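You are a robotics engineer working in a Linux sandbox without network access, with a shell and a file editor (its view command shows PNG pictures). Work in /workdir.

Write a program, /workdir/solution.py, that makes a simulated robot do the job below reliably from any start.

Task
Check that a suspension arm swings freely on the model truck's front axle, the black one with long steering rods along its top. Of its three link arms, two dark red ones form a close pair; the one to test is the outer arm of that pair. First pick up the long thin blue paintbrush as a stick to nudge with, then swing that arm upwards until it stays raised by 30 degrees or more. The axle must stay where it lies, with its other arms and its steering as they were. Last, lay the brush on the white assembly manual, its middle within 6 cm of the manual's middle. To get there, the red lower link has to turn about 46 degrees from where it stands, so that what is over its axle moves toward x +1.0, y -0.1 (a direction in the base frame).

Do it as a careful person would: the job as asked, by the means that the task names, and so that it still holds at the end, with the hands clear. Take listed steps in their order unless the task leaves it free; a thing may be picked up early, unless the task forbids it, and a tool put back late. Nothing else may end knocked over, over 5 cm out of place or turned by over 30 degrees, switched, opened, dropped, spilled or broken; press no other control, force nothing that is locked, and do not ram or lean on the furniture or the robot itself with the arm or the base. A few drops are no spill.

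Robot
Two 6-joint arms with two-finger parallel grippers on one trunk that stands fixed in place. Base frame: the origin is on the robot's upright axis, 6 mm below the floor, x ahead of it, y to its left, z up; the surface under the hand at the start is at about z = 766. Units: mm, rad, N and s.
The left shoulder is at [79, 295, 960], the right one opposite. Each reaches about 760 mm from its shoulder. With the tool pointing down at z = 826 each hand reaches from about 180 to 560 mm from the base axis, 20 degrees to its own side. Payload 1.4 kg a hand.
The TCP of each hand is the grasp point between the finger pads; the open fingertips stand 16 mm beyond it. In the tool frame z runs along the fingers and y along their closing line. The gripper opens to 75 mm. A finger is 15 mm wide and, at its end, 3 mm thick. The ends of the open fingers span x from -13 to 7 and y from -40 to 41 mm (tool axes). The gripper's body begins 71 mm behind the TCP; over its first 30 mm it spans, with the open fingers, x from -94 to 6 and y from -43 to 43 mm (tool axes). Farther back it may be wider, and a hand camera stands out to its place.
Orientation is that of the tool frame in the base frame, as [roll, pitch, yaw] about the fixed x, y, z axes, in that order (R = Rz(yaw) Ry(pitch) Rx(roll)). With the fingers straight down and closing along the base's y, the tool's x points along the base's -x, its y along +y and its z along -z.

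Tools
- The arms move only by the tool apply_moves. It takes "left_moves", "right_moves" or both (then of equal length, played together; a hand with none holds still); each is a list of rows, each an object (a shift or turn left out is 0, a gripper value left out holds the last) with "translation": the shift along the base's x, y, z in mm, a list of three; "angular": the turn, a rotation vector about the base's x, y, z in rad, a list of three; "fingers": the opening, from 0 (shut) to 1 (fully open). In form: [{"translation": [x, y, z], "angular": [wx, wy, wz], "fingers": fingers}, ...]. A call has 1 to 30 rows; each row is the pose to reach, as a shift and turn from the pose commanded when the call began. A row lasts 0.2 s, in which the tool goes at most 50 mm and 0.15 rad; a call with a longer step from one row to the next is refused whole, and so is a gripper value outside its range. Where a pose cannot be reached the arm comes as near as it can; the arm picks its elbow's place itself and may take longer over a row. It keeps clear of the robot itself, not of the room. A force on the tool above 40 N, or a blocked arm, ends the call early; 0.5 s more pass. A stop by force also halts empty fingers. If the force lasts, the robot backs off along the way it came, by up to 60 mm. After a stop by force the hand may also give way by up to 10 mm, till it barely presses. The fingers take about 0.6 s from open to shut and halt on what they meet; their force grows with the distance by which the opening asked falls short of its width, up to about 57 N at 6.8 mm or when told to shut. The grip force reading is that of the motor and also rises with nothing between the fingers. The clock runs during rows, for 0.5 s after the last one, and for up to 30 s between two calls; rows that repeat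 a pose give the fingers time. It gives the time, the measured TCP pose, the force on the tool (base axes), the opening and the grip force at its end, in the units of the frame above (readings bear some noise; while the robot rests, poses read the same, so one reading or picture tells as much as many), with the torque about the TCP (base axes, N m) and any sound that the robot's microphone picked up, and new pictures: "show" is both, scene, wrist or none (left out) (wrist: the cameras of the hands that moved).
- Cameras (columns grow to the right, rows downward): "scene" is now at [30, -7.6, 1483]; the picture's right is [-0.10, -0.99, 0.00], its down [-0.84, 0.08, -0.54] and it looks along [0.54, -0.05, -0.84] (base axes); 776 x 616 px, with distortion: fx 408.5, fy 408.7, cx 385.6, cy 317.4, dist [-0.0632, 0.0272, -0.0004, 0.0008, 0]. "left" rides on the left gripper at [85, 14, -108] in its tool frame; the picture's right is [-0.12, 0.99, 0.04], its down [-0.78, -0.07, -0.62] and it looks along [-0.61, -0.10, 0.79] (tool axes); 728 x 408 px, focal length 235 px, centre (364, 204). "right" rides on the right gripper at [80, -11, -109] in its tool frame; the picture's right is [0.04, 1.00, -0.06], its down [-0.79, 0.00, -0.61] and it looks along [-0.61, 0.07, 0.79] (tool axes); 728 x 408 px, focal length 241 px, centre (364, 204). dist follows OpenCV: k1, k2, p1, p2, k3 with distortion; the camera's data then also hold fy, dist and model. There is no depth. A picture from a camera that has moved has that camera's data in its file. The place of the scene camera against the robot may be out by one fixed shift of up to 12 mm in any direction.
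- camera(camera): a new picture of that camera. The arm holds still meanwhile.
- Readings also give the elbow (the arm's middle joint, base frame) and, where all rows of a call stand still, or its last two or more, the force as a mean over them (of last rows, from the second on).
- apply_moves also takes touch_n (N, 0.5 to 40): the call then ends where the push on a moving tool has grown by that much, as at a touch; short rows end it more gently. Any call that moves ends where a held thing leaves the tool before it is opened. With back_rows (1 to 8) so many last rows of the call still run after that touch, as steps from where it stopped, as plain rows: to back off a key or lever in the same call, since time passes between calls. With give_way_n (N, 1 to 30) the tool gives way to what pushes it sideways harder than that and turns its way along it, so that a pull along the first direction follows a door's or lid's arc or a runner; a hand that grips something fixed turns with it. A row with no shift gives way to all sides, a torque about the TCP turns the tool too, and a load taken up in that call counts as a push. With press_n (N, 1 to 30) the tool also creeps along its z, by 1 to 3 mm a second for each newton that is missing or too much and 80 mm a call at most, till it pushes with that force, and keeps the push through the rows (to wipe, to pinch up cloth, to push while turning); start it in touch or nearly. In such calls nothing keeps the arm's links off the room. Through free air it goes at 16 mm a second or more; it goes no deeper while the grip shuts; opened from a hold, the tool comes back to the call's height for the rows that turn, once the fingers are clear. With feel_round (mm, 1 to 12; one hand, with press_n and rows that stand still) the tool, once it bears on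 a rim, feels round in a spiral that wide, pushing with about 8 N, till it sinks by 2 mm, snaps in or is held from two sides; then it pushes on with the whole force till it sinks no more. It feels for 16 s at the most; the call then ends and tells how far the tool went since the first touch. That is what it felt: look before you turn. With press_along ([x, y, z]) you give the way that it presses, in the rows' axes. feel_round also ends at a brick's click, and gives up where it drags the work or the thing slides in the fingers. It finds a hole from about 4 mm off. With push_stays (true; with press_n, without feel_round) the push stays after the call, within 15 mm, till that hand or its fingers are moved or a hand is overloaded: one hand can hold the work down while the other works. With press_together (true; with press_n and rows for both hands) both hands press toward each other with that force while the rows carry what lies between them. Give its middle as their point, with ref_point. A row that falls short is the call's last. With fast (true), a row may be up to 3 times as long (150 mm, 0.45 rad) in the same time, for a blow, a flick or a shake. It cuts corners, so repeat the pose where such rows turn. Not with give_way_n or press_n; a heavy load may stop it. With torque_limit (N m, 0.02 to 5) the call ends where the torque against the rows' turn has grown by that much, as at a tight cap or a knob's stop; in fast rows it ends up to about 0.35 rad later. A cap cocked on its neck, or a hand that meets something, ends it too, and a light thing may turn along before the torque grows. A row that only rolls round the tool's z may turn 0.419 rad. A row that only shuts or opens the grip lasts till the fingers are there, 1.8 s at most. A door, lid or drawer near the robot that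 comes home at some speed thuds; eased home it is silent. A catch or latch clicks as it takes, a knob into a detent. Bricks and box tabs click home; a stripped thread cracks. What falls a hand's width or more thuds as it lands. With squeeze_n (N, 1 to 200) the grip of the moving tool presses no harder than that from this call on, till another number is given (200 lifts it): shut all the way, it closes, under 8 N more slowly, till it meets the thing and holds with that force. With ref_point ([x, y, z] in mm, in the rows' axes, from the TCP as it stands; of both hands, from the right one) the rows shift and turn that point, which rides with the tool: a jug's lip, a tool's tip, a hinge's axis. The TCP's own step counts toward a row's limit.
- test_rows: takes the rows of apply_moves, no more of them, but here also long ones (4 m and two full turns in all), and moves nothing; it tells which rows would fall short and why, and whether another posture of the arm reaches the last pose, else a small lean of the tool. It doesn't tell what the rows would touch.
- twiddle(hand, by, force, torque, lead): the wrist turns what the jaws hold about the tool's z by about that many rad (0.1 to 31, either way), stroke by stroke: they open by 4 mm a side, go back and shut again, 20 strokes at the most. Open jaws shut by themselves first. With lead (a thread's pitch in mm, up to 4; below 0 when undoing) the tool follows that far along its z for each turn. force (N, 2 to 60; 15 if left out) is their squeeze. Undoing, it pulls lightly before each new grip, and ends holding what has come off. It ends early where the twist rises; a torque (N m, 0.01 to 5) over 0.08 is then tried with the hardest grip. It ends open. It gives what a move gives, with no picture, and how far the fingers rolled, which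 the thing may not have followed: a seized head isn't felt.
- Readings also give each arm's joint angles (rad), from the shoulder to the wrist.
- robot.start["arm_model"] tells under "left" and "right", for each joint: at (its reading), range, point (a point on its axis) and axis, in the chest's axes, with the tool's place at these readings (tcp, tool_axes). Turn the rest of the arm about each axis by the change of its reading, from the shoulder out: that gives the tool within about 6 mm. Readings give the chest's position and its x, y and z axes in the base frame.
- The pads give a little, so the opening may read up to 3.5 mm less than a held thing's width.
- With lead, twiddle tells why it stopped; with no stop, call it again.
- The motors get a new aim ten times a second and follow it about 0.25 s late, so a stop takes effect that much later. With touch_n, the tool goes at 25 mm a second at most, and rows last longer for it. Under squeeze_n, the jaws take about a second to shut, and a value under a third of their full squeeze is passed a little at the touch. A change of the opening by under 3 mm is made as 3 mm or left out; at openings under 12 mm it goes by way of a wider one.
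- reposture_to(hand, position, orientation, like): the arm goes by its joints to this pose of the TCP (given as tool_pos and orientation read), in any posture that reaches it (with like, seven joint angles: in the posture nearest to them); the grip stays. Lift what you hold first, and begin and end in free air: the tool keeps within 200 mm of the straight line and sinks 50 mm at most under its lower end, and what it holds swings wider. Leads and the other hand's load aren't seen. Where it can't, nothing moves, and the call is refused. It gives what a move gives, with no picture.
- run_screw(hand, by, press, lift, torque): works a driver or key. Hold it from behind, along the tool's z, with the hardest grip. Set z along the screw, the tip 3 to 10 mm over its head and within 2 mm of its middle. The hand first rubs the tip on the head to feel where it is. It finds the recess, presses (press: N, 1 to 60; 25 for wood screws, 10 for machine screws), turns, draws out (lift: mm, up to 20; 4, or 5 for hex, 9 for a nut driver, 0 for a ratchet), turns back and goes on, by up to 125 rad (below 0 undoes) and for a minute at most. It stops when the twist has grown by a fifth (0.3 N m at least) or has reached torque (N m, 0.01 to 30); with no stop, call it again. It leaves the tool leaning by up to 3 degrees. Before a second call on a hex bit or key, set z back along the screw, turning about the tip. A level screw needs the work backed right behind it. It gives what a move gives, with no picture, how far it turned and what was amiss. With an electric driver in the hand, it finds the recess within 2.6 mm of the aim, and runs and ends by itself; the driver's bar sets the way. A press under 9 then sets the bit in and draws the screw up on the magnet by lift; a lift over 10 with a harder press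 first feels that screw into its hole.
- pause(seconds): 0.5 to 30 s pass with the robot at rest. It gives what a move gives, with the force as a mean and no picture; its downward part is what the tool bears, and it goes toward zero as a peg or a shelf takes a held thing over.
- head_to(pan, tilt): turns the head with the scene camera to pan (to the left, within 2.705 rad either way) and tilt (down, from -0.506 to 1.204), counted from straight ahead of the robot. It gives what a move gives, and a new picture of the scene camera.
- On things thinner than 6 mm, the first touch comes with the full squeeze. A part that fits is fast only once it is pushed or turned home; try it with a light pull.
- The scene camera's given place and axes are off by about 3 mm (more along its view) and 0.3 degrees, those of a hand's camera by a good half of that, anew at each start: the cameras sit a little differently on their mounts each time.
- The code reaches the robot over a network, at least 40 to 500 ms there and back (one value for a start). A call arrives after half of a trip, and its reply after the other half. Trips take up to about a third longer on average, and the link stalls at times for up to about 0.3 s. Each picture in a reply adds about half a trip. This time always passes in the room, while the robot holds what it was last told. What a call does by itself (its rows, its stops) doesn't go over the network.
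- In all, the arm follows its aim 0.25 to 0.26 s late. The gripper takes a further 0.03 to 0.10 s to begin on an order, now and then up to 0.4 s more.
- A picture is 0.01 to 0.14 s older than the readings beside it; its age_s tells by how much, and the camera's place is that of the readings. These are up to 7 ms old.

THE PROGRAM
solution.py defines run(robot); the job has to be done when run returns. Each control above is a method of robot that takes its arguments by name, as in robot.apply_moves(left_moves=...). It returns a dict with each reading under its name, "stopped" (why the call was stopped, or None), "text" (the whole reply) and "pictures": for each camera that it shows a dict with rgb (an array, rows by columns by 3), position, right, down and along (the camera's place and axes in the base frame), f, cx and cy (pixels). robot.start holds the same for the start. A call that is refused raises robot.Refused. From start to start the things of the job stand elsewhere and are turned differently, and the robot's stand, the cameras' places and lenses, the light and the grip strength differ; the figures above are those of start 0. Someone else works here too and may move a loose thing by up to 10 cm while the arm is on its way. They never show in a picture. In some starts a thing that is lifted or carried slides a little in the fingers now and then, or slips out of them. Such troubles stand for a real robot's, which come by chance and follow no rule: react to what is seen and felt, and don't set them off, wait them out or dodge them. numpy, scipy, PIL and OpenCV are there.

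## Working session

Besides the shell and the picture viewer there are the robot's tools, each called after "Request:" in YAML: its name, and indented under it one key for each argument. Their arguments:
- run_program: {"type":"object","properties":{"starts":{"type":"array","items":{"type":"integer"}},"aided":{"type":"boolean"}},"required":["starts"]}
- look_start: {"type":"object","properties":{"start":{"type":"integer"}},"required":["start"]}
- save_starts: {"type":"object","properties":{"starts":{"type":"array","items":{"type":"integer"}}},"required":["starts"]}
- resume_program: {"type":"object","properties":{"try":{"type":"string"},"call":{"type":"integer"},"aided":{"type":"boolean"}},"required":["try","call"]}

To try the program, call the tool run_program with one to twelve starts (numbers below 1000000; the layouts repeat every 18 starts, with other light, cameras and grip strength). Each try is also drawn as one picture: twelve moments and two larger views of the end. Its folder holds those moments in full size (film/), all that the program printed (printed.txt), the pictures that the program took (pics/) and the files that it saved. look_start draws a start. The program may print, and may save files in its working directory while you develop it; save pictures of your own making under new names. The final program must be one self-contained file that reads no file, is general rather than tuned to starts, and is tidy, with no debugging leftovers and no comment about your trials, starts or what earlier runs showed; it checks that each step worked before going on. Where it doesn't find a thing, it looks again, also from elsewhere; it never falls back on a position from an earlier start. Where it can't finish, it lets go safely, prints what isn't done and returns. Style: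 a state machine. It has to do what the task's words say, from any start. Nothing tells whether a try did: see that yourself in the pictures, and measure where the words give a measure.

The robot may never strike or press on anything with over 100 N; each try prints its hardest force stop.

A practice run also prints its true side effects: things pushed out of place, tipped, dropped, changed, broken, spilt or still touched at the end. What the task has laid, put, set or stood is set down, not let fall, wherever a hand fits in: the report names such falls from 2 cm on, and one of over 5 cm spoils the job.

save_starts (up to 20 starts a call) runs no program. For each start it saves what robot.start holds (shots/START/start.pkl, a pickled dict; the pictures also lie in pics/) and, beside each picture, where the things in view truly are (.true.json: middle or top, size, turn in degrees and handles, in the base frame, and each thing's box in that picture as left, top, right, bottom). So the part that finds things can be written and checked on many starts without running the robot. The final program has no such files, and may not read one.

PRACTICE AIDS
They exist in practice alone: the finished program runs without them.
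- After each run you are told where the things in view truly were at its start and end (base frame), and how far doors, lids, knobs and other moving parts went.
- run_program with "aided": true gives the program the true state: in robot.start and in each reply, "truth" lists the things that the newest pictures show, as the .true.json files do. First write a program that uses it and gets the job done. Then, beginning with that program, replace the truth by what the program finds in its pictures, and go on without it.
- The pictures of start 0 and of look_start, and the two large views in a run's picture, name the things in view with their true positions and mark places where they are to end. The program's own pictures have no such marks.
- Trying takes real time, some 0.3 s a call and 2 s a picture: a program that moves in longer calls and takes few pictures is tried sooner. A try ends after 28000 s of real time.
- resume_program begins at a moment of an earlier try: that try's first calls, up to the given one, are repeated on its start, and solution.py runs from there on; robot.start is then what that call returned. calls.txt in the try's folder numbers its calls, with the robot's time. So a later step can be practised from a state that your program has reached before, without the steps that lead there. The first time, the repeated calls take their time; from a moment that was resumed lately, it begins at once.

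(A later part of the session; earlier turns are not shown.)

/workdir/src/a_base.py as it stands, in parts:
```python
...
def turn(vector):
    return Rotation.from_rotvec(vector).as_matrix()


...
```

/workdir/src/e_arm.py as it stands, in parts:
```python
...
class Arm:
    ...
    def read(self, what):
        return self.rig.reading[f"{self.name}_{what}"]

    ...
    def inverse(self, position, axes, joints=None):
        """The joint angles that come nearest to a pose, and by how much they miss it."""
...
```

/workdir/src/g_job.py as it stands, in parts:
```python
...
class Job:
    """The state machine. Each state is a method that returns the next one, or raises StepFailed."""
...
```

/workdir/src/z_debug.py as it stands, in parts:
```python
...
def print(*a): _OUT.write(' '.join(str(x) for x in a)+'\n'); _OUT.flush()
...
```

```bash
cd /workdir && grep -v pic runs/012_start7/out.txt | sed -n '1,3p;15,20p' | sed 's/ B \[.*//' | cut -c1-150; cat > /tmp/d.py <<'E'
import sys,time,pickle,glob; sys.path.insert(0,'dev')
for f in ('a_base','b_brush','c_axle','d_manual','e_arm','f_nudge','g_job'): exec(open(f'src/{f}.py').read())
np.set_printoptions(precision=3,suppress=True,linewidth=160)
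class R: pass
LL=pickle.load(open('runs/%s/log.pkl'%sys.argv[1],'rb'))
r=R(); r.start=LL[0][2]; J=Job(r)
for i,(c,a,rep) in enumerate(LL[:int(sys.argv[2])]):
    if c!='apply_moves': continue
    J.rig.reading=rep
    for arm in (J.left,J.right):
        rows=a.get(arm.name+'_moves')
        if rows and 'translation' in rows[-1]:
            arm.aim=arm.aim[0]+rows[-1]['translation'],turn(rows[-1]['angular'])@arm.aim[1]
            q=np.array(arm.read('joint angles'))
            print(i,arm.name,len(rows),np.round(arm.aim[0]-arm.position,1),arm.inverse(*arm.aim,q)[0]-arm.inverse(*arm.pose,q)[0],rep['text'].split('head pan')[1][20:200])
E
python /tmp/d.py 012_start7 24
```

```text
STATE look_round
   #1 l t 3.0 at [270.4 468.2 977.1] err [ 0.4 -1.8 -2.9] [-0.3  0.4  0. ] F [2.0, 1.1, 2.0] w 75.0 0.1
   #2 r t 7.2 at [ 268.5 -471.3  979.1] err [-1.5 -1.3 -0.9] [-0.   0.1 -0.2] F [2.5, -1.6, 1.2] w 75.0 0.0
   #21 r t 38.1 at [191.9 -21.5 827.6] err [-4.3  3.9  8.6] [-0.4  0.5 -0.1] F [-1.6, -1.4, -2.8] w 36.1 0.1
STATE look_round
   #22 r t 38.9 at [191.7 -20.3 832.5] err [ -78.3  449.7 -147.5] [ 37.  -14.4 132.8] F [0.2, -0.8, -2.4] w 36.1 0.1
look_round: the right arm does not get where it should
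STATE recover
STATE look_round
1 left 12 [-1.6  1.7 -2.7] [-0.01   0.007  0.     0.004 -0.002 -0.004 -0.012] 9]
2 right 18 [-2.3  2.7  2.2] [ 0.002 -0.013  0.     0.006  0.007 -0.003 -0.004] 9]
4 left 22 [ -1.1   3.2 -24.3] [-0.004  0.038  0.     0.049 -0.07  -0.005 -0.006] 
6 left 5 [ -1.4  -1.5 -20.1] [ 0.005  0.039  0.     0.022 -0.061 -0.002 -0.001] 
8 left 8 [ -2.5   2.4 -24.1] [ 0.004  0.058  0.     0.012 -0.054  0.002 -0.   ] 
10 left 2 [ -2.4   3.  -21.4] [ 0.003  0.047  0.     0.021 -0.056  0.002  0.   ] 
11 left 25 [ -1.7   0.5 -19.1] [-0.003 -0.009  0.     0.086 -0.079  0.002 -0.006] 
12 right 29 [ -2.5  -1.3 -27.8] [ 0.001  0.047  0.     0.068 -0.113 -0.007 -0.006] 
14 right 5 [ -3.   -1.1 -28. ] [ 0.001  0.069  0.     0.042 -0.101 -0.011 -0.009] 
16 right 9 [  2.7   5.4 -69.6] [-0.002  0.191  0.     0.077 -0.292 -0.011 -0.012] 
18 right 4 [ 1.3  4.3 26.7] [ 0.    -0.055  0.    -0.047  0.082 -0.009 -0.008] 
19 right 4 [ 10.8  -7.4 -11.6] [-0.049  0.027  0.     0.023 -0.04  -0.017 -0.058] 
21 right 2 [13.9 -2.7 -2.2] [-0.046 -0.001  0.     0.013 -0.029 -0.015 -0.051] 
22 right 29 [  75.4 -455.2  143.1] [-1.623 -0.133  0.    -0.444  0.679  0.541  0.773] 
23 right 30 [ 147.  -211.1  104.6] [-0.79  -0.162  0.    -0.269  0.454  0.26   0.375] 
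```

```bash
cd /workdir && wc -l src/*.py && cat src/a_base.py src/e_arm.py
```

```text
  161 src/a_base.py
  132 src/b_brush.py
  171 src/c_axle.py
   41 src/d_manual.py
  199 src/e_arm.py
  213 src/f_nudge.py
  342 src/g_job.py
   49 src/z_debug.py
 1308 total
"""Raise the outer red link of the front axle with the paintbrush, then lay the brush on the manual.

The left hand takes the brush near its point, slides the point under the link and lifts it, guided by the
hand's camera. It lays the brush down between the arms, and the right hand takes it on to the manual.
A brush that lies badly for the hand that needs it is first laid down better. `Job` is the state machine.
Lengths are in mm.
"""

import copy
import functools
import itertools
from dataclasses import dataclass, replace

import cv2
import numpy as np
from scipy import ndimage
from scipy.optimize import least_squares
from scipy.spatial.transform import Rotation

UP = np.array([0.0, 0.0, 1.0])
STAND_FRONT, STAND_TOP = 150.0, 850.0          # the box that the robot's arms stand on


class StepFailed(Exception):
    """A step did not do what it should have."""


# --------------------------------------------------------------------------- geometry

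def turn(vector):
    return Rotation.from_rotvec(vector).as_matrix()


def turn_vector(matrix):
    return Rotation.from_matrix(matrix).as_rotvec()


def unit(vector):
    return np.asarray(vector, float) / np.linalg.norm(vector)


def heading(degrees):
    return np.array([np.cos(np.radians(degrees)), np.sin(np.radians(degrees)), 0.0])


def slanting(degrees):
    """The tool's x, turned toward its z."""
    return heading(degrees)[[0, 2, 1]]


def azimuth(vector):
    return float(np.degrees(np.arctan2(vector[1], vector[0])))


def at_height(point, z):
    return np.array([point[0], point[1], z], float)


def flat_distance(a, b):
    return float(np.hypot(a[0] - b[0], a[1] - b[1]))


def tool_axes(direction, lean=0.0, bank=0.0):
    """Fingers down and the tool's x toward `direction`; they lean toward x and bank toward y (degrees)."""
    x = heading(direction)
    y = np.cross(-UP, x)
    return turn(-x * np.radians(bank)) @ turn(y * np.radians(lean)) @ np.column_stack([x, y, -UP])


class Camera:
    """A picture with the place and the lens of the camera that took it."""

    def __init__(self, picture):
        self.rgb = np.asarray(picture["rgb"], np.float32)
        self.position = np.array(picture["position"], float)
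        self.axes = np.column_stack([picture["right"], picture["down"], picture["along"]]).astype(float)
        self.focal = np.array([picture["f"], picture.get("fy", picture["f"])], float)
        self.centre = np.array([picture["cx"], picture["cy"]], float) - 0.5
        self.dist = np.array(picture.get("dist", np.zeros(5)), float)

    def in_frame(self, origin, axes):
        """The same picture, with the camera's place told in another frame."""
        other = copy.copy(self)
        other.position = axes.T @ (self.position - origin)
        other.axes = axes.T @ self.axes
        return other

    def project(self, points):
        local = (np.asarray(points, float) - self.position) @ self.axes
        depth = np.maximum(local[..., 2], 1e-3)
        x, y = np.clip(local[..., 0] / depth, -9, 9), np.clip(local[..., 1] / depth, -9, 9)
        k1, k2, p1, p2, k3 = self.dist
        r2 = np.minimum(x * x + y * y, 3.0)
        radial = 1 + r2 * (k1 + r2 * (k2 + r2 * k3))
        bent = np.stack([x * radial + 2 * p1 * x * y + p2 * (r2 + 2 * x * x),
                         y * radial + 2 * p2 * x * y + p1 * (r2 + 2 * y * y)], axis=-1)
        return bent * self.focal + self.centre

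    def ray(self, pixel):
        bent = (np.asarray(pixel, float) - self.centre) / self.focal
        x, y = cv2.undistortPoints(bent.reshape(1, 1, 2), np.eye(3), self.dist).ravel()
        return self.axes @ unit([x, y, 1.0])

    def on_level(self, pixel, z):
        ray = self.ray(pixel)
        return self.position + ray * (z - self.position[2]) / min(ray[2], -1e-3)

    def sees(self, points, margin=0.0):
        pixels = self.project(points)
        size = np.array(self.rgb.shape[1::-1]) - 1
        return np.all((pixels >= margin) & (pixels <= size - margin), axis=-1)

    def sample(self, points, image=None):
        """The picture's values at a two-dimensional grid of points in space."""
        pixels = self.project(points).astype(np.float32)
        return cv2.remap(self.rgb if image is None else image, pixels[..., 0], pixels[..., 1],
                         cv2.INTER_LINEAR, borderMode=cv2.BORDER_REPLICATE)


def grid(origin, first, first_steps, second, second_steps):
    """Points of a plane: rows run along `first`, columns along `second`."""
    return (np.asarray(origin, float) + np.multiply.outer(first_steps, first)[:, None]
            + np.multiply.outer(second_steps, second)[None])


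def level_grid(x_range, y_range, z, step):
    return grid((0, 0, z), heading(0), np.arange(*x_range, step), heading(90), np.arange(*y_range, step))


def ridges(image, size):
    """What stands out above its surroundings and is narrower than `size` pixels."""
    return cv2.morphologyEx(image, cv2.MORPH_TOPHAT, np.ones((size, size), np.uint8))


def blobs(mask, least):
    """The rows and columns of each connected patch of at least `least` pixels."""
    count, labels, stats, _ = cv2.connectedComponentsWithStats(mask.astype(np.uint8))
    for label in range(1, count):
        left, top, width, height, area = stats[label]
        if area >= least:
            rows, columns = np.nonzero(labels[top:top + height, left:left + width] == label)
            yield rows + top, columns + left


def main_axis(points, weights=None):
    """The middle, the direction, the length and the breadth of a cloud of points."""
    middle = np.average(points, axis=0, weights=weights)
    spread, axes = np.linalg.eigh(np.cov(points.T, aweights=weights))
    along = (points - middle) @ axes[:, -1]
    middle = middle + axes[:, -1] * (along.max() + along.min()) / 2
    return middle, axes[:, -1], float(np.ptp(along)), float(np.sqrt(12 * max(spread[-2], 0.0)))


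def longest_run(flags, gap):
    """First and last index of the longest stretch of true flags, bridging `gap` false ones."""
    index = np.flatnonzero(flags)
    if not len(index):
        return None
    run = max(np.split(index, np.flatnonzero(np.diff(index) > gap + 1) + 1), key=len)
    return run[0], run[-1]


# --------------------------------------------------------------------------- the arms

FULL_OPENING = 75.0
FINGERTIP = np.array([[7.0, 0.0, 16.0], [-13.0, 0.0, 16.0]])       # its corners in the tool frame
GRIPPER_BODY = np.array([[x, y, -71.0] for x in (6, -94) for y in (40, -40)])
TABLE_GUESS = 764.0                                                # until the hand has touched the table
FRICTION_LAG = np.array([0.004, 0.013, 0.0, 0.010, 0.005, 0.004, 0.006])   # rad that a joint trails its aim


def in_steps(poses, length, angle):
    """The way from the first pose through the others, in steps of at most this length and angle."""
    result = []
    for (position, axes), (goal, goal_axes) in zip(poses, poses[1:]):
        shift, spin = np.asarray(goal, float) - position, turn_vector(goal_axes @ axes.T)
        count = int(np.ceil(max(np.linalg.norm(shift) / length, np.linalg.norm(spin) / angle, 1.0)))
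        result += [(position + shift * part, turn(spin * part) @ axes) for part in np.arange(1, count + 1) / count]
    return result


class Arm:
    """One arm. It aims each joint ahead by the lag that friction causes, and learns that lag as it moves."""

    def __init__(self, rig, name):
        self.rig, self.name = rig, name
        start = rig.reading
        model = start["arm_model"][name]
        chest = np.array(start["chest position"], float)
        self.home = np.array(model["at"], float)
        self.limits = np.array(model["range"], float)
        self.points = np.array(model["point"], float) + chest
        self.hinges = np.array(model["axis"], float)
        self.home_pose = np.array(model["tcp"], float) + chest, np.array(model["tool_axes"], float).T
        self.base = self.points[0]
        self.mount = Camera(start["pictures"][name]).in_frame(*self.pose)
        self.table_z = TABLE_GUESS
        self.forget_aim()

    def forget_aim(self):
        self.aim = self.pose
        self.lead = np.zeros(7)
        self.lag_up, self.lag_down = FRICTION_LAG.copy(), -FRICTION_LAG

    def read(self, what):
        return self.rig.reading[f"{self.name}_{what}"]

    @property
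    def position(self):
        return np.array(self.read("tool_pos"), float)

    @property
    def axes(self):
        return Rotation.from_euler("xyz", self.read("orientation")).as_matrix()

    @property
    def pose(self):
        return self.position, self.axes

    @property
    def holding(self):
        """Whether the fingers stand as far apart as the brush is thick."""
        return 1.2 < self.read("grip_width") < 13

    def forward(self, joints):
        """The tool's position and axes at these joint angles, and their Jacobian."""
        rotation, shift, hinges, points = np.eye(3), np.zeros(3), [], []
        steps = turn(self.hinges * (joints - self.home)[:, None])
        for hinge, point, step in zip(self.hinges, self.points, steps):
            hinges.append(rotation @ hinge)
            points.append(rotation @ point + shift)
            shift = shift + rotation @ (point - step @ point)
            rotation = rotation @ step
        position = rotation @ self.home_pose[0] + shift
        jacobian = np.hstack([np.cross(hinges, position - points), 200 * np.array(hinges)]).T
        return position, rotation @ self.home_pose[1], jacobian

    def inverse(self, position, axes, joints=None):
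        """The joint angles that come nearest to a pose, and by how much they miss it."""
        if joints is None:
            bearing = np.radians(azimuth(position - self.base)) * np.sign(self.hinges[0, 2])
            joints = np.r_[bearing, self.home[1:6], 0.0]
        for _ in range(40):
            at, at_axes, jacobian = self.forward(joints)
            error = np.r_[position - at, 200 * turn_vector(axes @ at_axes.T)]
            if np.linalg.norm(error) < 0.03:
                break
            step = np.linalg.solve(jacobian.T @ jacobian + 50 * np.eye(7), jacobian.T @ error)
            joints = np.clip(joints + step * min(1.0, 0.5 / np.abs(step).max()), *self.limits.T)
        return joints, float(np.linalg.norm(error))

    def room(self, position, axes):
        """The least room at a pose: of the joints (rad) and between hand and stand (dm). Below 0 out of reach."""
        gap = np.inf
        for points, margin in ((GRIPPER_BODY, 21), (np.vstack([GRIP_POINT, self.mount.position]), 32)):
            x, _, z = (position + points @ axes.T).T
            gap = min(gap, np.maximum(x - STAND_FRONT, z - STAND_TOP).min() - margin)
        if gap < 0:
            return -1.0
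        joints, miss = self.inverse(position, axes)
        free = np.minimum(joints - self.limits[:, 0], self.limits[:, 1] - joints)
        free[3] = min(free[3], (joints[3] - 0.45) / 2)         # the elbow is not to straighten
        return -1.0 if miss > 1.0 else min(np.delete(free, 2).min(), gap / 100)

    def plan(self, waypoints, speed):
        """The joints' aims that lead through the waypoints, and which way each joint turns last."""
        joints, _ = self.inverse(*self.pose, np.array(self.read("joint angles"), float))
        resting, lead, way, aims = joints, self.lead, np.zeros(7), []
        for pose in in_steps([self.pose, *waypoints], 0.2 * speed, 0.115):
            joints, miss = self.inverse(*pose, joints)
            if miss > 25:
                raise StepFailed(f"the way leads out of the {self.name} arm's reach")
            moving = np.abs(joints - resting) > 0.0015
            way = np.where(moving, np.sign(joints - resting), way)
            resting = np.where(moving, joints, resting)
            lead = np.where(way > 0, self.lag_up, np.where(way < 0, self.lag_down, lead))
            aims.append(np.clip(resting + lead, *self.limits.T))
        return aims, way

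    def rows(self, poses):
        """The poses as steps from the present aim."""
        return [{"translation": (position - self.aim[0]).tolist(),
                 "angular": turn_vector(axes @ self.aim[1].T).tolist()} for position, axes in poses]

    def send(self, rows, **options):
        stopped = self.rig.call("apply_moves", **{f"{self.name}_moves": rows}, **options)["stopped"]
        if stopped:
            self.forget_aim()
            raise StepFailed(f"the {self.name} arm was stopped: {stopped}")

    def move(self, *waypoints, speed=180.0, opening=None, touching=False):
        """Go through the waypoints (position, axes). `touching` says that something may hold the tool back."""
        aims, way = self.plan(waypoints, speed)
        poses = in_steps([self.aim] + [self.forward(joints)[:2] for joints in aims + aims[-1:]], 48.0, 0.145)
        for first in range(0, len(poses), 30):
            part = poses[first:first + 30]
            rows = self.rows(part)
            if opening is not None:
                rows[0]["fingers"] = opening / FULL_OPENING
            self.send(rows)
            self.aim = part[-1]
        self.lead = np.clip(aims[-1] - self.inverse(*self.pose, aims[-1])[0], -0.03, 0.03)
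        if touching:
            self.lead = np.clip(self.lead, self.lag_down, self.lag_up)
        elif np.linalg.norm(self.position - waypoints[-1][0]) > 25:
            raise StepFailed(f"the {self.name} arm does not get where it should")
        else:
            self.lag_up = np.where(way > 0, 0.3 * self.lag_up + 0.7 * self.lead, self.lag_up)
            self.lag_down = np.where(way < 0, 0.3 * self.lag_down + 0.7 * self.lead, self.lag_down)

    def rise(self, by, **options):
        self.move((self.position + by * UP, self.axes), **options)

    def grip(self, opening, squeeze=200.0):
        """Move only the fingers, and wait for them."""
        self.send([{"fingers": opening / FULL_OPENING}] * 4, squeeze_n=squeeze)

    def joint_way(self, start, goal):
        """Poses from one pose to another as the joints turn evenly, so that none runs into its limit."""
        first, last = self.inverse(*start)[0], self.inverse(*goal)[0]
        count = int(np.abs(last - first).max() / 0.33) + 2
        return [self.forward(joints)[:2] for joints in np.linspace(first, last, count)]

    def travel(self, pose, opening=None):
        """Go to a pose at a height that clears the things on the table."""
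        high = [(at_height(at, max(at[2], self.table_z + 130)), axes) for at, axes in (self.pose, pose)]
        self.move(*self.joint_way(*high), pose, opening=opening)

    def touch_down(self, position, axes):
        """Lower the hand past a pose till the fingertips bear on what is below, and tell its height."""
        for depth in range(12, 61, 12):
            self.move((position - depth * UP, axes), speed=40, touching=True)
            if self.position[2] > position[2] - depth + 7:
                return self.position[2] + (FINGERTIP @ self.axes[2]).min()
        raise StepFailed("the fingers do not meet the table")

    def look(self):
        return Camera(self.rig.call("camera", camera=self.name)["pictures"][self.name])


class Rig:
    """The robot with its latest readings."""

    def __init__(self, robot):
        self.robot = robot
        self.reading = robot.start
        self.left, self.right = Arm(self, "left"), Arm(self, "right")

    def call(self, control, **arguments):
        try:
            reply = getattr(self.robot, control)(**arguments)
        except self.robot.Refused as refusal:
            raise StepFailed(f"{control} was refused: {refusal}") from refusal
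        if "left_tool_pos" in reply:
            self.reading = reply
        return reply

    def look(self, pan=0.0, tilt=1.0):
        return Camera(self.call("head_to", pan=pan, tilt=tilt)["pictures"]["scene"])
```

```bash
cd /workdir && cat src/g_job.py
```

```text
# --------------------------------------------------------------------------- taking and carrying the brush

LANE_X = 285.0                 # the middle of the bare strip of table between the robot and the mat
LANE_Y = {"left": (20.0, 260.0), "right": (-260.0, -20.0)}
MAT_X = 420.0                  # beyond this, things stand on the table
LOOK_HEIGHT, HOVER_HEIGHT, CARRY_HEIGHT = 70.0, 28.0, 30.0


@dataclass(frozen=True)
class Grasp:
    """How a hand holds the brush: how far from the point, whether the tool's x faces the point, and its tilt."""
    arm: Arm
    distance: float
    faces_point: bool
    lean: float = 0.0
    bank: float = 0.0

    def pose(self, brush, height):
        """The tool's pose over a lying brush, with its lowest fingertip `height` above the table."""
        axes = tool_axes(azimuth(-brush.along if self.faces_point else brush.along), self.lean, self.bank)
        z = self.arm.table_z + height - (FINGERTIP @ axes[2]).min()
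        return at_height(brush.at(self.distance) - axes @ GRIP_POINT, z), axes

    @property
    def middle(self):
        """The brush's middle in the tool frame."""
        return GRIP_POINT + slanting(self.lean) * (self.distance - BRUSH_LENGTH / 2) * (1 if self.faces_point else -1)

    def in_lane(self, position, axes):
        """This pose, shifted so that the brush is over the bare strip, where it can be turned freely."""
        x, y, _ = position + axes @ self.middle
        return position + [LANE_X - x, np.clip(y, *LANE_Y[self.arm.name]) - y, 0.0], axes

    def reaches(self, brush, margin=0.08):
        poses = self.pose(brush, -12), self.pose(brush, LOOK_HEIGHT), self.in_lane(*self.pose(brush, CARRY_HEIGHT))
        return all(self.arm.room(*pose) > margin for pose in poses)

    def hangs_over_things(self, brush):
        position, axes = self.pose(brush, 0)
        x, _, z = (position + np.vstack([GRIPPER_BODY, self.arm.mount.position]) @ axes.T).T
        return np.any((x > MAT_X) & (z < self.arm.table_z + 80))

    def carry(self, pose):
        """Carry the brush low over the table to a pose."""
        ends = self.in_lane(*self.arm.pose), self.in_lane(*pose)
        way = [axes for _, axes in self.arm.joint_way(*ends)]
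        middles = np.linspace(*[position + axes @ self.middle for position, axes in ends], len(way))
        self.arm.move(*[(middle - axes @ self.middle, axes) for middle, axes in zip(middles, way)], pose, speed=140)

    def first_place(self, places):
        """The first of these places where the brush can be laid, and the grasp rolled about the brush for it."""
        options = itertools.product(range(len(places)), (0, 12, -12, 22, -22, 32, -32))
        for rank, bank in sorted(options, key=lambda option: option[0] + 3 * abs(option[1])):
            grasp = replace(self, bank=bank)
            if grasp.reaches(places[rank]):
                return grasp, places[rank]
        return None


def stick_grasp(arm, brush, margin=0.08):
    """The grasp that leaves as much of the point sticking out as the hand's camera sees, or None."""
    for lean in (14, 8):
        distance = max([52] + [d for d in range(52, 84)
                               if arm.mount.sees(GRIP_POINT + slanting(lean - PRESS_ANGLE) * (d + 14), 4)])
        grasp = Grasp(arm, distance, True, lean)
        if grasp.reaches(brush, margin) and not grasp.hangs_over_things(brush):
            return grasp
    return None


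def carrying_grasps(arms):
    """All grasps for carrying, each with how awkward it is."""
    tilts = itertools.product((0, 15, -15, 30, -30), (0, 10, -10, 18, -18, 26, -26))
    for (rank, arm), distance, faces_point, (lean, bank) in itertools.product(
            enumerate(arms), (118, 100, 140, 80, 160, 62, 182, 45, 30), (True, False), tilts):
        awkward = 0.3 * rank + abs(distance - 118) / 40 + abs(lean) / 20 + (bank / 12) ** 2
        yield Grasp(arm, distance, faces_point, lean, bank), awkward


def places_for_stick(arm):
    """Places from which this hand can take the brush as a stick."""
    places = [Brush.centred((LANE_X, y), pointing) for y in (140, 70)
              for pointing in sorted(range(40, 260, 10), key=lambda pointing: abs(pointing - 110))]
    return [place for place in places if stick_grasp(arm, place, 0.2)]


def places_between_hands():
    return [Brush.centred((LANE_X, 10), pointing) for pointing in (100, 260, 280, 80, 130, 230, 310, 50, 180, 0)]


def places_on_manual(arm, manual):
    """Places on the manual, from its very middle and along its length to a little nearer to the arm."""
    nearer = unit(at_height(arm.base - manual.middle, 0))
    options = sorted(itertools.product((0, 15, 30), range(-90, 90, 15)), key=lambda o: o[0] + abs(o[1]) / 4)
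    return [Brush.centred(manual.middle + nearer * shift, manual.direction + skew + flip)
            for shift, skew in options for flip in (0, 180)]


# --------------------------------------------------------------------------- the job

BRUSH_ZONE = (120, 720), (-520, 620)
AXLE_ZONE = (200, 1000), (-400, 700)
MANUAL_ZONE = (330, 680), (-400, 0)
PARKED = {"left": (np.array([270.0, 470.0, 980.0]), tool_axes(205)),
          "right": (np.array([270.0, -470.0, 980.0]), tool_axes(155))}
HEAD_POSES = (0.0, 1.0), (0.3, 0.9), (-0.3, 0.9), (0.0, 0.7)
SEARCH_POSES = (("left", (290, 120, 910), 80), ("right", (290, -120, 910), 280),
                ("left", (380, 330, 930), 180), ("right", (380, -250, 930), 180))
RAISED_WELL, RAISED_ENOUGH = 42.0, 34.0        # degrees; the job asks for 30
LAID_WELL = 42.0                               # mm; the job allows 60
MOST_FAILURES, MOST_PICKS = 14, 20


class Job:
    """The state machine. Each state is a method that returns the next one, or raises StepFailed."""

    def __init__(self, robot):
        self.rig = Rig(robot)
        self.left, self.right = self.rig.left, self.rig.right
        self.scene = self.axle = self.manual = self.brush = None
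        self.raised = 0.0          # the link's angle as last measured
        self.lookout = None        # the left hand's pose from which it was measured
        self.grasp = None          # the grasp in use
        self.places = None         # where the brush is to be laid; None while it serves as a stick
        self.laid = False
        self.failures = self.picks = 0

    def run(self):
        state = self.look_round
        while state is not None:
            try:
                state = state()
            except StepFailed as failure:
                print(f"{state.__name__}: {failure}")
                self.failures += 1
                state = self.recover if self.failures < MOST_FAILURES else self.give_up

    # ---- looking

    def park(self, but=None):
        for arm in (self.left, self.right):
            if arm is not but and np.linalg.norm(arm.position - PARKED[arm.name][0]) > 25:
                arm.travel(PARKED[arm.name])

    def views(self):
        """The latest picture of the scene, then others from elsewhere."""
        yield self.scene
        for head in HEAD_POSES[1:]:
            yield self.rig.look(*head)
        for name, position, direction in SEARCH_POSES:
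            arm = getattr(self, name)
            arm.travel((np.array(position, float), tool_axes(direction)), FULL_OPENING)
            camera = arm.look()
            self.park()
            yield camera

    def search(self, what, find, height, zone):
        for camera in self.views():
            found = find(camera, (self.left.table_z + self.right.table_z) / 2 + height, *zone)
            if found is not None:
                return found
        raise StepFailed(f"the {what} is nowhere to be seen")

    def crowding(self, distance):
        """How much of the fingers' room beside the brush, so far from its point, other things take up."""
        beside = np.r_[-30:-10:3, 12:31:3]
        points = grid(self.brush.at(distance), self.brush.along, np.arange(-18, 19, 3),
                      np.cross(UP, self.brush.along), beside)
        return float(cluttered(self.scene, self.axle, points).mean())

    # ---- states

    def look_round(self):
        self.park()
        self.scene = self.rig.look(*HEAD_POSES[0])
        self.brush = self.search("brush", find_brush, BRUSH_RADIUS, BRUSH_ZONE)
        self.laid = False
        if self.raised < RAISED_ENOUGH:
            self.axle = self.search("axle", find_axle, 0.0, AXLE_ZONE)
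            return self.choose_grasp
        self.manual = self.search("manual", find_manual, BRUSH_RADIUS, MANUAL_ZONE)
        self.laid = flat_distance(self.brush.middle, self.manual.middle) < LAID_WELL
        return self.check_link if self.laid else self.choose_grasp

    def choose_grasp(self):
        """Take the brush as a stick, or else by the soundest grasp that brings it to where it is needed next."""
        if self.raised < RAISED_ENOUGH:
            self.grasp, self.places = stick_grasp(self.left, self.brush), None
            if self.grasp is not None and self.crowding(self.grasp.distance) < 0.02:
                return self.pick_up
            ready = places_for_stick(self.left)
            places = {self.left: ready, self.right: ready + places_between_hands()}
        else:
            places = {self.right: places_on_manual(self.right, self.manual) + places_between_hands(),
                      self.left: places_between_hands()}
        crowding = functools.cache(self.crowding)
        grasps = sorted(carrying_grasps(places), key=lambda option: option[1] + 12 * crowding(option[0].distance))
        for doubt in (0, 7, 20):       # a brush close to the stand may lie farther from it than it seems
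            brush = Brush(self.brush.point + doubt * heading(0), self.brush.along)
            for grasp, _ in grasps:
                if not grasp.hangs_over_things(brush) and grasp.reaches(brush) and grasp.first_place(places[grasp.arm]):
                    self.grasp, self.places, self.brush = grasp, places[grasp.arm], brush
                    return self.pick_up
        raise StepFailed("neither hand reaches the brush")

    def pick_up(self):
        self.picks += 1
        if self.picks > MOST_PICKS:
            return self.give_up
        arm = self.grasp.arm
        self.park(but=arm)
        if not self.straddle():
            return self.choose_grasp
        arm.grip(0)
        if arm.holding:
            arm.rise(CARRY_HEIGHT, speed=50, touching=True)
        if not arm.holding:
            arm.grip(30)
            raise StepFailed("the fingers have not caught the brush")
        return self.raise_link if self.places is None else self.put_down

    def straddle(self):
        """Bring the open fingers down on both sides of the brush, looking again at each height.

        False if the brush turns out to lie where this grasp does not reach.
        """
        grasp, arm = self.grasp, self.grasp.arm
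        heights = [LOOK_HEIGHT, HOVER_HEIGHT + (20 if self.crowding(grasp.distance) > 0.1 else 0), 0.0]
        level, ground = 0, arm.table_z
        arm.travel(grasp.pose(self.brush, LOOK_HEIGHT), opening=36)
        for _ in range(12):
            seen = find_brush(arm.look(), ground + BRUSH_RADIUS, *BRUSH_ZONE, self.brush)
            if seen is None:
                raise StepFailed("the hand's camera does not find the brush")
            self.brush = seen
            if not grasp.reaches(seen, 0.0):
                return False
            position, axes = grasp.pose(seen, heights[level])
            miss = np.abs(np.array([seen.along, np.cross(UP, seen.along)]) @ (position - arm.position))
            skew = np.degrees(np.linalg.norm(turn_vector(axes @ arm.axes.T)))
            near = miss[0] < (6 if self.places is None else 12) and miss[1] < 7 and skew < 8
            if level == 2 and near:
                arm.table_z = ground
                return arm.rise(-8, touching=True)
            if level == 1 and near:
                level, ground = 2, arm.touch_down(*grasp.pose(seen, 0))
            else:
                if level == 2:
                    arm.rise(heights[1], speed=80, touching=True)
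                level = 0 if miss.max() > 30 else 1
                arm.move(grasp.pose(seen, heights[level]), speed=100)
        raise StepFailed("the fingers do not come to stand beside the brush")

    def raise_link(self):
        self.axle.raised = self.raised
        nudge = Nudge(self.left, self.axle, self.grasp.lean)
        if not any(nudge.face(*way) for way in ways_in(self.scene, self.axle, nudge.stick_out)):
            raise StepFailed("the left hand does not reach the link")
        self.grasp.carry(nudge.pose(nudge.lookout()))
        try:
            for attempts_left in (2, 1, 0):
                camera = nudge.survey()
                self.raised, self.lookout = nudge.raised, self.left.pose
                if self.raised >= RAISED_WELL or not attempts_left:
                    break
                nudge.measure_point(camera)
                try:
                    nudge.attempt()
                except StepFailed as failure:
                    if isinstance(failure, BrushLost) or not self.left.holding:
                        raise
                    print(f"raise_link: {failure}")
        finally:
            self.grasp = replace(self.grasp, distance=nudge.stick_out, lean=nudge.slant)
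        if self.raised < RAISED_ENOUGH:
            raise StepFailed("the link is not raised enough")
        self.places = places_between_hands()
        return self.put_down

    def put_down(self):
        found = self.grasp.first_place(self.places)
        if found is None:
            raise StepFailed("there is no place within reach to lay the brush")
        grasp, place = found
        grasp.carry(grasp.pose(place, CARRY_HEIGHT))
        if not grasp.arm.holding:
            raise StepFailed("the brush has slipped out of the fingers")
        self.let_go(grasp.arm, grasp.pose(place, 4))
        return self.look_round

    @staticmethod
    def let_go(arm, pose):
        """Set the brush down by touch, ease off, open the fingers and rise."""
        arm.touch_down(*pose)
        arm.rise(1.0, touching=True)
        arm.grip(24)
        arm.rise(60, speed=80)

    def check_link(self):
        self.left.travel(self.lookout, opening=FULL_OPENING)
        guess = Axle(at_height(self.axle.origin, self.left.table_z), self.axle.axes, self.raised)
        seen = measure_axle(self.left.look(), guess)
        self.park()
        if seen is None:
            raise StepFailed("the hand's camera does not find the red links")
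        self.raised = seen.raised
        if self.raised < RAISED_ENOUGH - 2:
            return self.look_round
        print(f"Done: the arm stays raised by {self.raised:.0f} degrees, and the brush lies "
              f"{flat_distance(self.brush.middle, self.manual.middle):.0f} mm from the manual's middle.")
        return None

    def recover(self):
        """Lay down what is held, bring the hands up, and start afresh from what is seen."""
        for arm in (self.left, self.right):
            if arm.position[2] < arm.table_z + 50:
                arm.rise(arm.table_z + 55 - arm.position[2], speed=60, touching=True)
        if self.grasp is not None and self.grasp.arm.holding:
            self.places = places_between_hands()
            return self.put_down
        return self.look_round

    def give_up(self):
        try:
            for arm in (self.left, self.right):
                if arm.holding:
                    position, axes = self.grasp.in_lane(*arm.pose)
                    arm.move((position, axes), speed=80)
                    self.let_go(arm, (at_height(position, arm.table_z + 25), axes))
            self.park()
        except StepFailed as failure:
            print(f"give_up: {failure}")
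        if self.raised < RAISED_ENOUGH:
            print("Not done: the outer red arm is not raised by 30 degrees.")
        if not self.laid:
            print("Not done: the brush does not lie on the manual.")
        return None


def run(robot):
    Job(robot).run()
```

```bash
cd /workdir && cat src/f_nudge.py src/z_debug.py; cat dev/mk.sh dev/ed.py dev/sum.py
```

```text
# --------------------------------------------------------------------------- nudging the link

LEVER = 53.0                   # how far from the hinge the brush goes under the link
LINK_SIDE = 2.6                # the link's y there
OVERLAP = 5.5                  # how far the point goes past the link's middle
POINT_RADIUS = 1.5
RIM_HEIGHT = 23.0              # what the brush and the fingers clear beside the axle
PRESS_ANGLE = 15.0             # degrees by which the table makes the brush pivot, so that it surely touches
LIGHT_SQUEEZE = 18.0           # N; under it the brush pivots easily in the pads
RAISE_TO = 48.0


class BrushLost(StepFailed):
    """The brush is no longer held as it has to be."""


def cluttered(camera, axle, points):
    """Where something lies on the white mat about the axle, for a grid of points."""
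    mat = np.percentile(camera.sample(level_grid((-40, 140), (-120, 60), 0, 6) + axle.origin).mean(axis=2), 80)
    return (camera.sample(points).mean(axis=2) < 0.4 * mat) & (axle.local(points)[..., 0] > -80)


def ways_in(camera, axle, stick_out):
    """Directions (axle frame) and slopes at which the brush clears what lies beside the link, the freest first."""
    spot = np.array([-LEVER, LINK_SIDE, 3.0])
    steps = np.arange(16.0, stick_out + 36.0)
    ways = []
    for direction in range(240, 276, 5):
        lane = grid(spot, -heading(direction), steps, heading(direction + 90), np.arange(-6.0, 6.1, 2.0))
        taken = cluttered(camera, axle, axle.world(lane)).any(axis=1)
        free = steps[taken.argmax()] if taken.any() else steps[-1]
        slope = np.degrees(np.arctan2(RIM_HEIGHT, free + OVERLAP))
        if free < stick_out + 25:
            slope = max(slope, np.degrees(np.arcsin((RIM_HEIGHT + 7) / stick_out)))
        ways.append((free - 0.4 * abs(direction - 270), direction, float(np.clip(slope, 20, 31))))
    return [way[1:] for way in sorted(ways, reverse=True)]


class Nudge:
    """Guides the point of the held brush under the link and lifts it, by the hand's own camera.

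    It keeps the tool's pose in the axle's frame: readings carry it along, pictures correct it. The brush
    pivots in the pads under a light push, so lowering the hand keeps its point down on the table.
    """

    def __init__(self, arm, axle, slant):
        self.arm, self.frame, self.raised = arm, axle.axes, axle.raised
        self.shift, self.twist = -at_height(axle.origin, arm.table_z) @ axle.axes, np.eye(3)
        self.aim_axes, self.way = self.axes, None
        self.slant, self.stick_out, self.side = slant, 0.0, 0.0
        self.measure_point(self.picture())

    @property
    def position(self):
        return self.arm.position @ self.frame + self.shift

    @property
    def axes(self):
        return self.twist @ self.frame.T @ self.arm.axes

    @property
    def point(self):
        return self.position + self.axes @ self.point_in_tool(self.slant)

    @property
    def slope(self):
        return self.slant - np.degrees(np.arcsin(self.axes[2, 0]))

    def point_in_tool(self, slant):
        return GRIP_POINT + self.stick_out * slanting(slant) + [0.0, self.side, 0.0]

    def picture(self):
        """A new picture, with the camera told in the tool frame."""
        return self.arm.look().in_frame(*self.arm.pose)

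    def from_axle(self, camera):
        return camera.in_frame(-self.axes.T @ self.position, self.axes.T)

    def measure_point(self, camera, near_link=False):
        """See how far the point sticks out, unless the link may be hiding it."""
        pixel = held_point(camera, self.slant)
        if pixel is None:
            raise BrushLost("the brush's point does not stick out of the fingers")
        if near_link:
            view = self.from_axle(camera)
            rod = swung(OUTER_RED, self.raised)
            if abs(unit(np.cross(view.ray(pixel), rod[1] - rod[0])) @ (view.position - rod[0])) < 6:
                return
        normal, ray = slanting(self.slant + 90), camera.ray(pixel)
        point = camera.position + ray * ((GRIP_POINT - camera.position) @ normal) / (ray @ normal)
        self.stick_out, self.side = (point - GRIP_POINT) @ slanting(self.slant), point[1]
        if self.stick_out < 42 or not camera.sees(point + 4 * slanting(self.slant)):
            raise BrushLost("the brush has slid too far in the fingers")

    def accept(self, seen):
        self.shift = self.shift + seen.local(self.position) - self.position
        self.twist, self.raised = seen.axes.T @ self.twist, seen.raised

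    def observe(self, swing=None):
        """Correct the pose by a picture; `swing` is the angle to which the link has presumably been moved."""
        camera = self.picture()
        guess = Axle(np.zeros(3), np.eye(3), self.raised if swing is None else swing)
        seen = fit_axle(self.from_axle(camera), guess, 2.0, 0.6, 0.1 if swing is None else 8.0)
        if seen is None:
            raise StepFailed("the link is not where it should be")
        self.accept(seen)
        while self.point[2] < POINT_RADIUS and self.slant > -30:
            self.slant -= 0.2
        self.measure_point(camera, near_link=True)

    def pose(self, point, slope=None):
        """The arm's pose that brings the brush's point to a place; with `slope`, pressed down to that slope."""
        slant = self.slant if slope is None else slope + np.degrees(np.arcsin(self.aim_axes[2, 0]))
        position = np.asarray(point, float) - self.shift - self.aim_axes @ self.point_in_tool(slant)
        return self.frame @ position, self.frame @ self.twist.T @ self.aim_axes

    def go(self, *points, slope=None, speed=40.0):
        self.arm.move(*[self.pose(point, slope) for point in points], speed=speed, touching=slope is not None)
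        if not self.arm.holding:
            raise BrushLost("the brush has slipped out of the fingers")

    def lookout(self):
        """Where the point is when the camera has both red links well in view."""
        point = np.array([-85.0, 0.0, 55.0 + 0.5 * max(self.raised, 0.0)])
        mount = self.arm.mount
        eye = point + self.aim_axes @ (mount.position - self.point_in_tool(self.slant))
        ray = self.aim_axes @ mount.ray((mount.centre[0], 75))
        point[1] += -15 - (eye + ray * (15 - eye[2]) / ray[2])[1]
        return point

    def face(self, direction, slope):
        """Take this way in for the brush, and tell whether the arm can work from it."""
        self.way = direction, slope
        self.aim_axes = tool_axes(direction, max(self.slant - slope - PRESS_ANGLE, -36.0))
        places = self.lookout(), (-LEVER, -OVERLAP, -20), (-30, -OVERLAP, 25)
        return all(self.arm.room(*self.pose(place)) > 0.06 for place in places)

    def survey(self):
        """From above, measure where the axle lies and how far the link is raised."""
        for offset in ((0, 0, 0), (-8, -15, 5), (-8, 20, 15), (-30, -25, 25)):
            place = self.lookout() + offset
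            self.go(at_height(self.point, max(self.point[2], place[2])), place, speed=120)
            camera = self.picture()
            seen = measure_axle(self.from_axle(camera), Axle(np.zeros(3), np.eye(3), self.raised))
            if seen is not None:
                self.accept(seen)
                return camera
        raise StepFailed("the hand's camera does not find the red links")

    def slide_under(self):
        """Set the point on the table beside the link and slide it under, as the hand sinks."""
        slope = self.way[1]
        x = -LEVER * np.cos(np.radians(self.raised))
        self.go((x, LINK_SIDE + 18, self.point[2]), (x, LINK_SIDE + 10, 22), speed=80)
        self.observe()
        self.go((x, LINK_SIDE + 10, 9))
        self.arm.grip(0, LIGHT_SQUEEZE)
        self.observe()
        self.go((x, LINK_SIDE + 9, POINT_RADIUS), slope=slope + 3, speed=25)
        self.observe()
        link_at = self.shift[1]
        for _ in range(8):
            y = self.point[1]
            if self.shift[1] - link_at > 3.5:
                raise StepFailed("the brush pushes the link aside")
            if -3.5 < y - (LINK_SIDE - OVERLAP) < 1.5:
                return self.arm.grip(0)
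            ahead = max(LINK_SIDE - OVERLAP - 0.5, min(y - 5.5, LINK_SIDE + 2))
            self.go((x, ahead, POINT_RADIUS), slope=max(slope, self.slope - 2), speed=18)
            self.observe()
        raise StepFailed("the brush does not get under the link")

    def lift(self):
        """Carry the link up along its arc, a stretch at a time."""
        start = self.raised

        def under_link(angle):
            return (-LEVER * np.cos(np.radians(max(angle, start))), LINK_SIDE - OVERLAP - 0.5,
                    POINT_RADIUS + LEVER * np.sin(np.radians(angle)))

        angle = 0.0
        for _ in range(8):
            ahead = RAISE_TO - (self.raised if angle > start else angle)
            if ahead < 2:
                return
            goal = angle + np.clip(0.7 * ahead, 2.0, 15.0)
            self.go(*[under_link(step) for step in np.linspace(angle, goal, 4)[1:]], speed=25)
            self.observe(swing=max(self.raised + goal - max(angle, start), start))
            angle = goal
            if self.raised < angle - 12:
                raise StepFailed("the link does not follow the brush")

    def withdraw(self):
        """Draw the point out sideways, so that it can rise without touching the link, and rise."""
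        x, y, z = self.point
        clear = self.lookout()[2]
        if z < clear - 10:
            beside = (x, max(y, LINK_SIDE + 16), max(z, 3.0))
            self.arm.move(self.pose(beside), speed=30, touching=True)
            self.arm.move(self.pose(at_height(beside, clear)), speed=80)

    def attempt(self):
        """Slide under the link and lift it once. The point always ends clear of the link."""
        try:
            self.slide_under()
            self.lift()
        finally:
            if self.arm.holding:
                self.arm.grip(0)
                self.withdraw()
                self.face(*self.way)


# ---- development hooks
import pickle as _pk
np.set_printoptions(precision=1,suppress=True,linewidth=200)
_LOG=[]; TRUTH={}; _OUT=open('out.txt','w')
def print(*a): _OUT.write(' '.join(str(x) for x in a)+'\n'); _OUT.flush()
def _note(control,args,rep):
    _LOG.append((control,args,rep))
    for t in rep.get('truth') or []: TRUTH[t['name']]=t
_call=Rig.call; _init=Rig.__init__; _move=Arm.move
def _c(s,control,**a):
    r=_call(s,control,**a); _note(control,a,r)
    if r.get('pictures'): print('   #%d pic'%(len(_LOG)-1),*r['pictures'])
    return r
def _i(s,robot): _note('start',{},robot.start); _init(s,robot)
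def _tr():
    B=TRUTH.get('grease brush'); L=TRUTH.get('red lower link')
    return '' if not B else 'B %s yaw %s z %s L %s %s %s'%(B['centre'],B['yaw'],B['foot_top_z'],L['now'],L['pivot'],L['axis'][0])
def _m(s,*w,**k):
    try: _move(s,*w,**k)
    finally: print('   #%d'%(len(_LOG)-1),s.name[0],'t',s.rig.reading['t'],'at',s.position,'err',s.position-w[-1][0],np.degrees(turn_vector(s.axes@w[-1][1].T)),'F',s.read('contact_force'),'w',s.read('grip_width'),s.read('grip_force'),_tr())
Rig.call=_c; Rig.__init__=_i; Arm.move=_m
_run=run
def run(robot):
    try: _run(robot)
    finally: _pk.dump(_LOG,open('log.pkl','wb'))
def _truetip():
    B=TRUTH.get('grease brush'); K=TRUTH.get('red lower link')
    if not B: return ''
    true=Axle(np.array(K['pivot'])-HINGE,turn(-UP*np.arcsin(K['axis'][0])))
    sl=np.arcsin((B['foot_top_z'][1]-B['foot_top_z'][0]-3)/225)
    return 'TRUE tip %s slope %.0f raised %.1f'%(true.local(B['centre']-112.5*(heading(B['yaw'])*np.cos(sl)+UP*np.sin(sl))),np.degrees(sl),K['now']+.8)
def _wrap(name):
    f=getattr(Nudge,name)
    def g(s,*a,**k):
        try: return f(s,*a,**k)
        finally: print(name,'tip',s.point,'slope %.0f raised %.1f out %.1f'%(s.slope,s.raised,s.stick_out),_truetip())
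    setattr(Nudge,name,g)
if 'Nudge' in globals(): _wrap('observe'); _wrap('survey')

def _state(name):
    f=getattr(Job,name)
    @functools.wraps(f)
    def g(s,*a,**k):
        G=s.grasp
        print('STATE',name,*([G.arm.name,'d%.0f'%G.distance,G.faces_point,'lean %.0f'%G.lean,G.bank,'stick' if s.places is None else '','brush',s.brush.middle,'%.0f'%azimuth(s.brush.along)] if name=='pick_up' else []))
        return f(s,*a,**k)
    setattr(Job,name,g)
for _n in 'look_round pick_up raise_link put_down check_link recover give_up'.split(): _state(_n)
cd /workdir; cat src/a_base.py src/b_brush.py $(ls src/c_*.py src/d_*.py 2>/dev/null) src/e_arm.py "$@" src/z_debug.py > solution.py
def sub(p,*pairs):
    p='/workdir/src/'+p; s=open(p).read()
    for a,b in pairs:
        assert s.count(a)==1,(p,a,s.count(a)); s=s.replace(a,b)
    open(p,'w').write(s)
def between(p,a,b,new):
    p='/workdir/src/'+p; s=open(p).read(); i=s.index(a); j=s.index(b,i) if b else len(s)
    open(p,'w').write(s[:i]+new+s[j:])
import sys,glob,re
for d in sorted(glob.glob(f'/workdir/runs/{sys.argv[1]}*'),key=lambda d:int(d.split('start')[1])):
    L=open(d+'/out.txt').read().split('\n'); print('==',d[14:])
    for l in L:
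        if l.startswith('STATE pick'): print('  ',l[6:])
        elif l.startswith(('observe','survey')):
            if len(sys.argv)>2: print('     ',re.sub(' +',' ',l))
        elif l and not l.startswith(('   #','STATE')): print('  !',l[:170])
```

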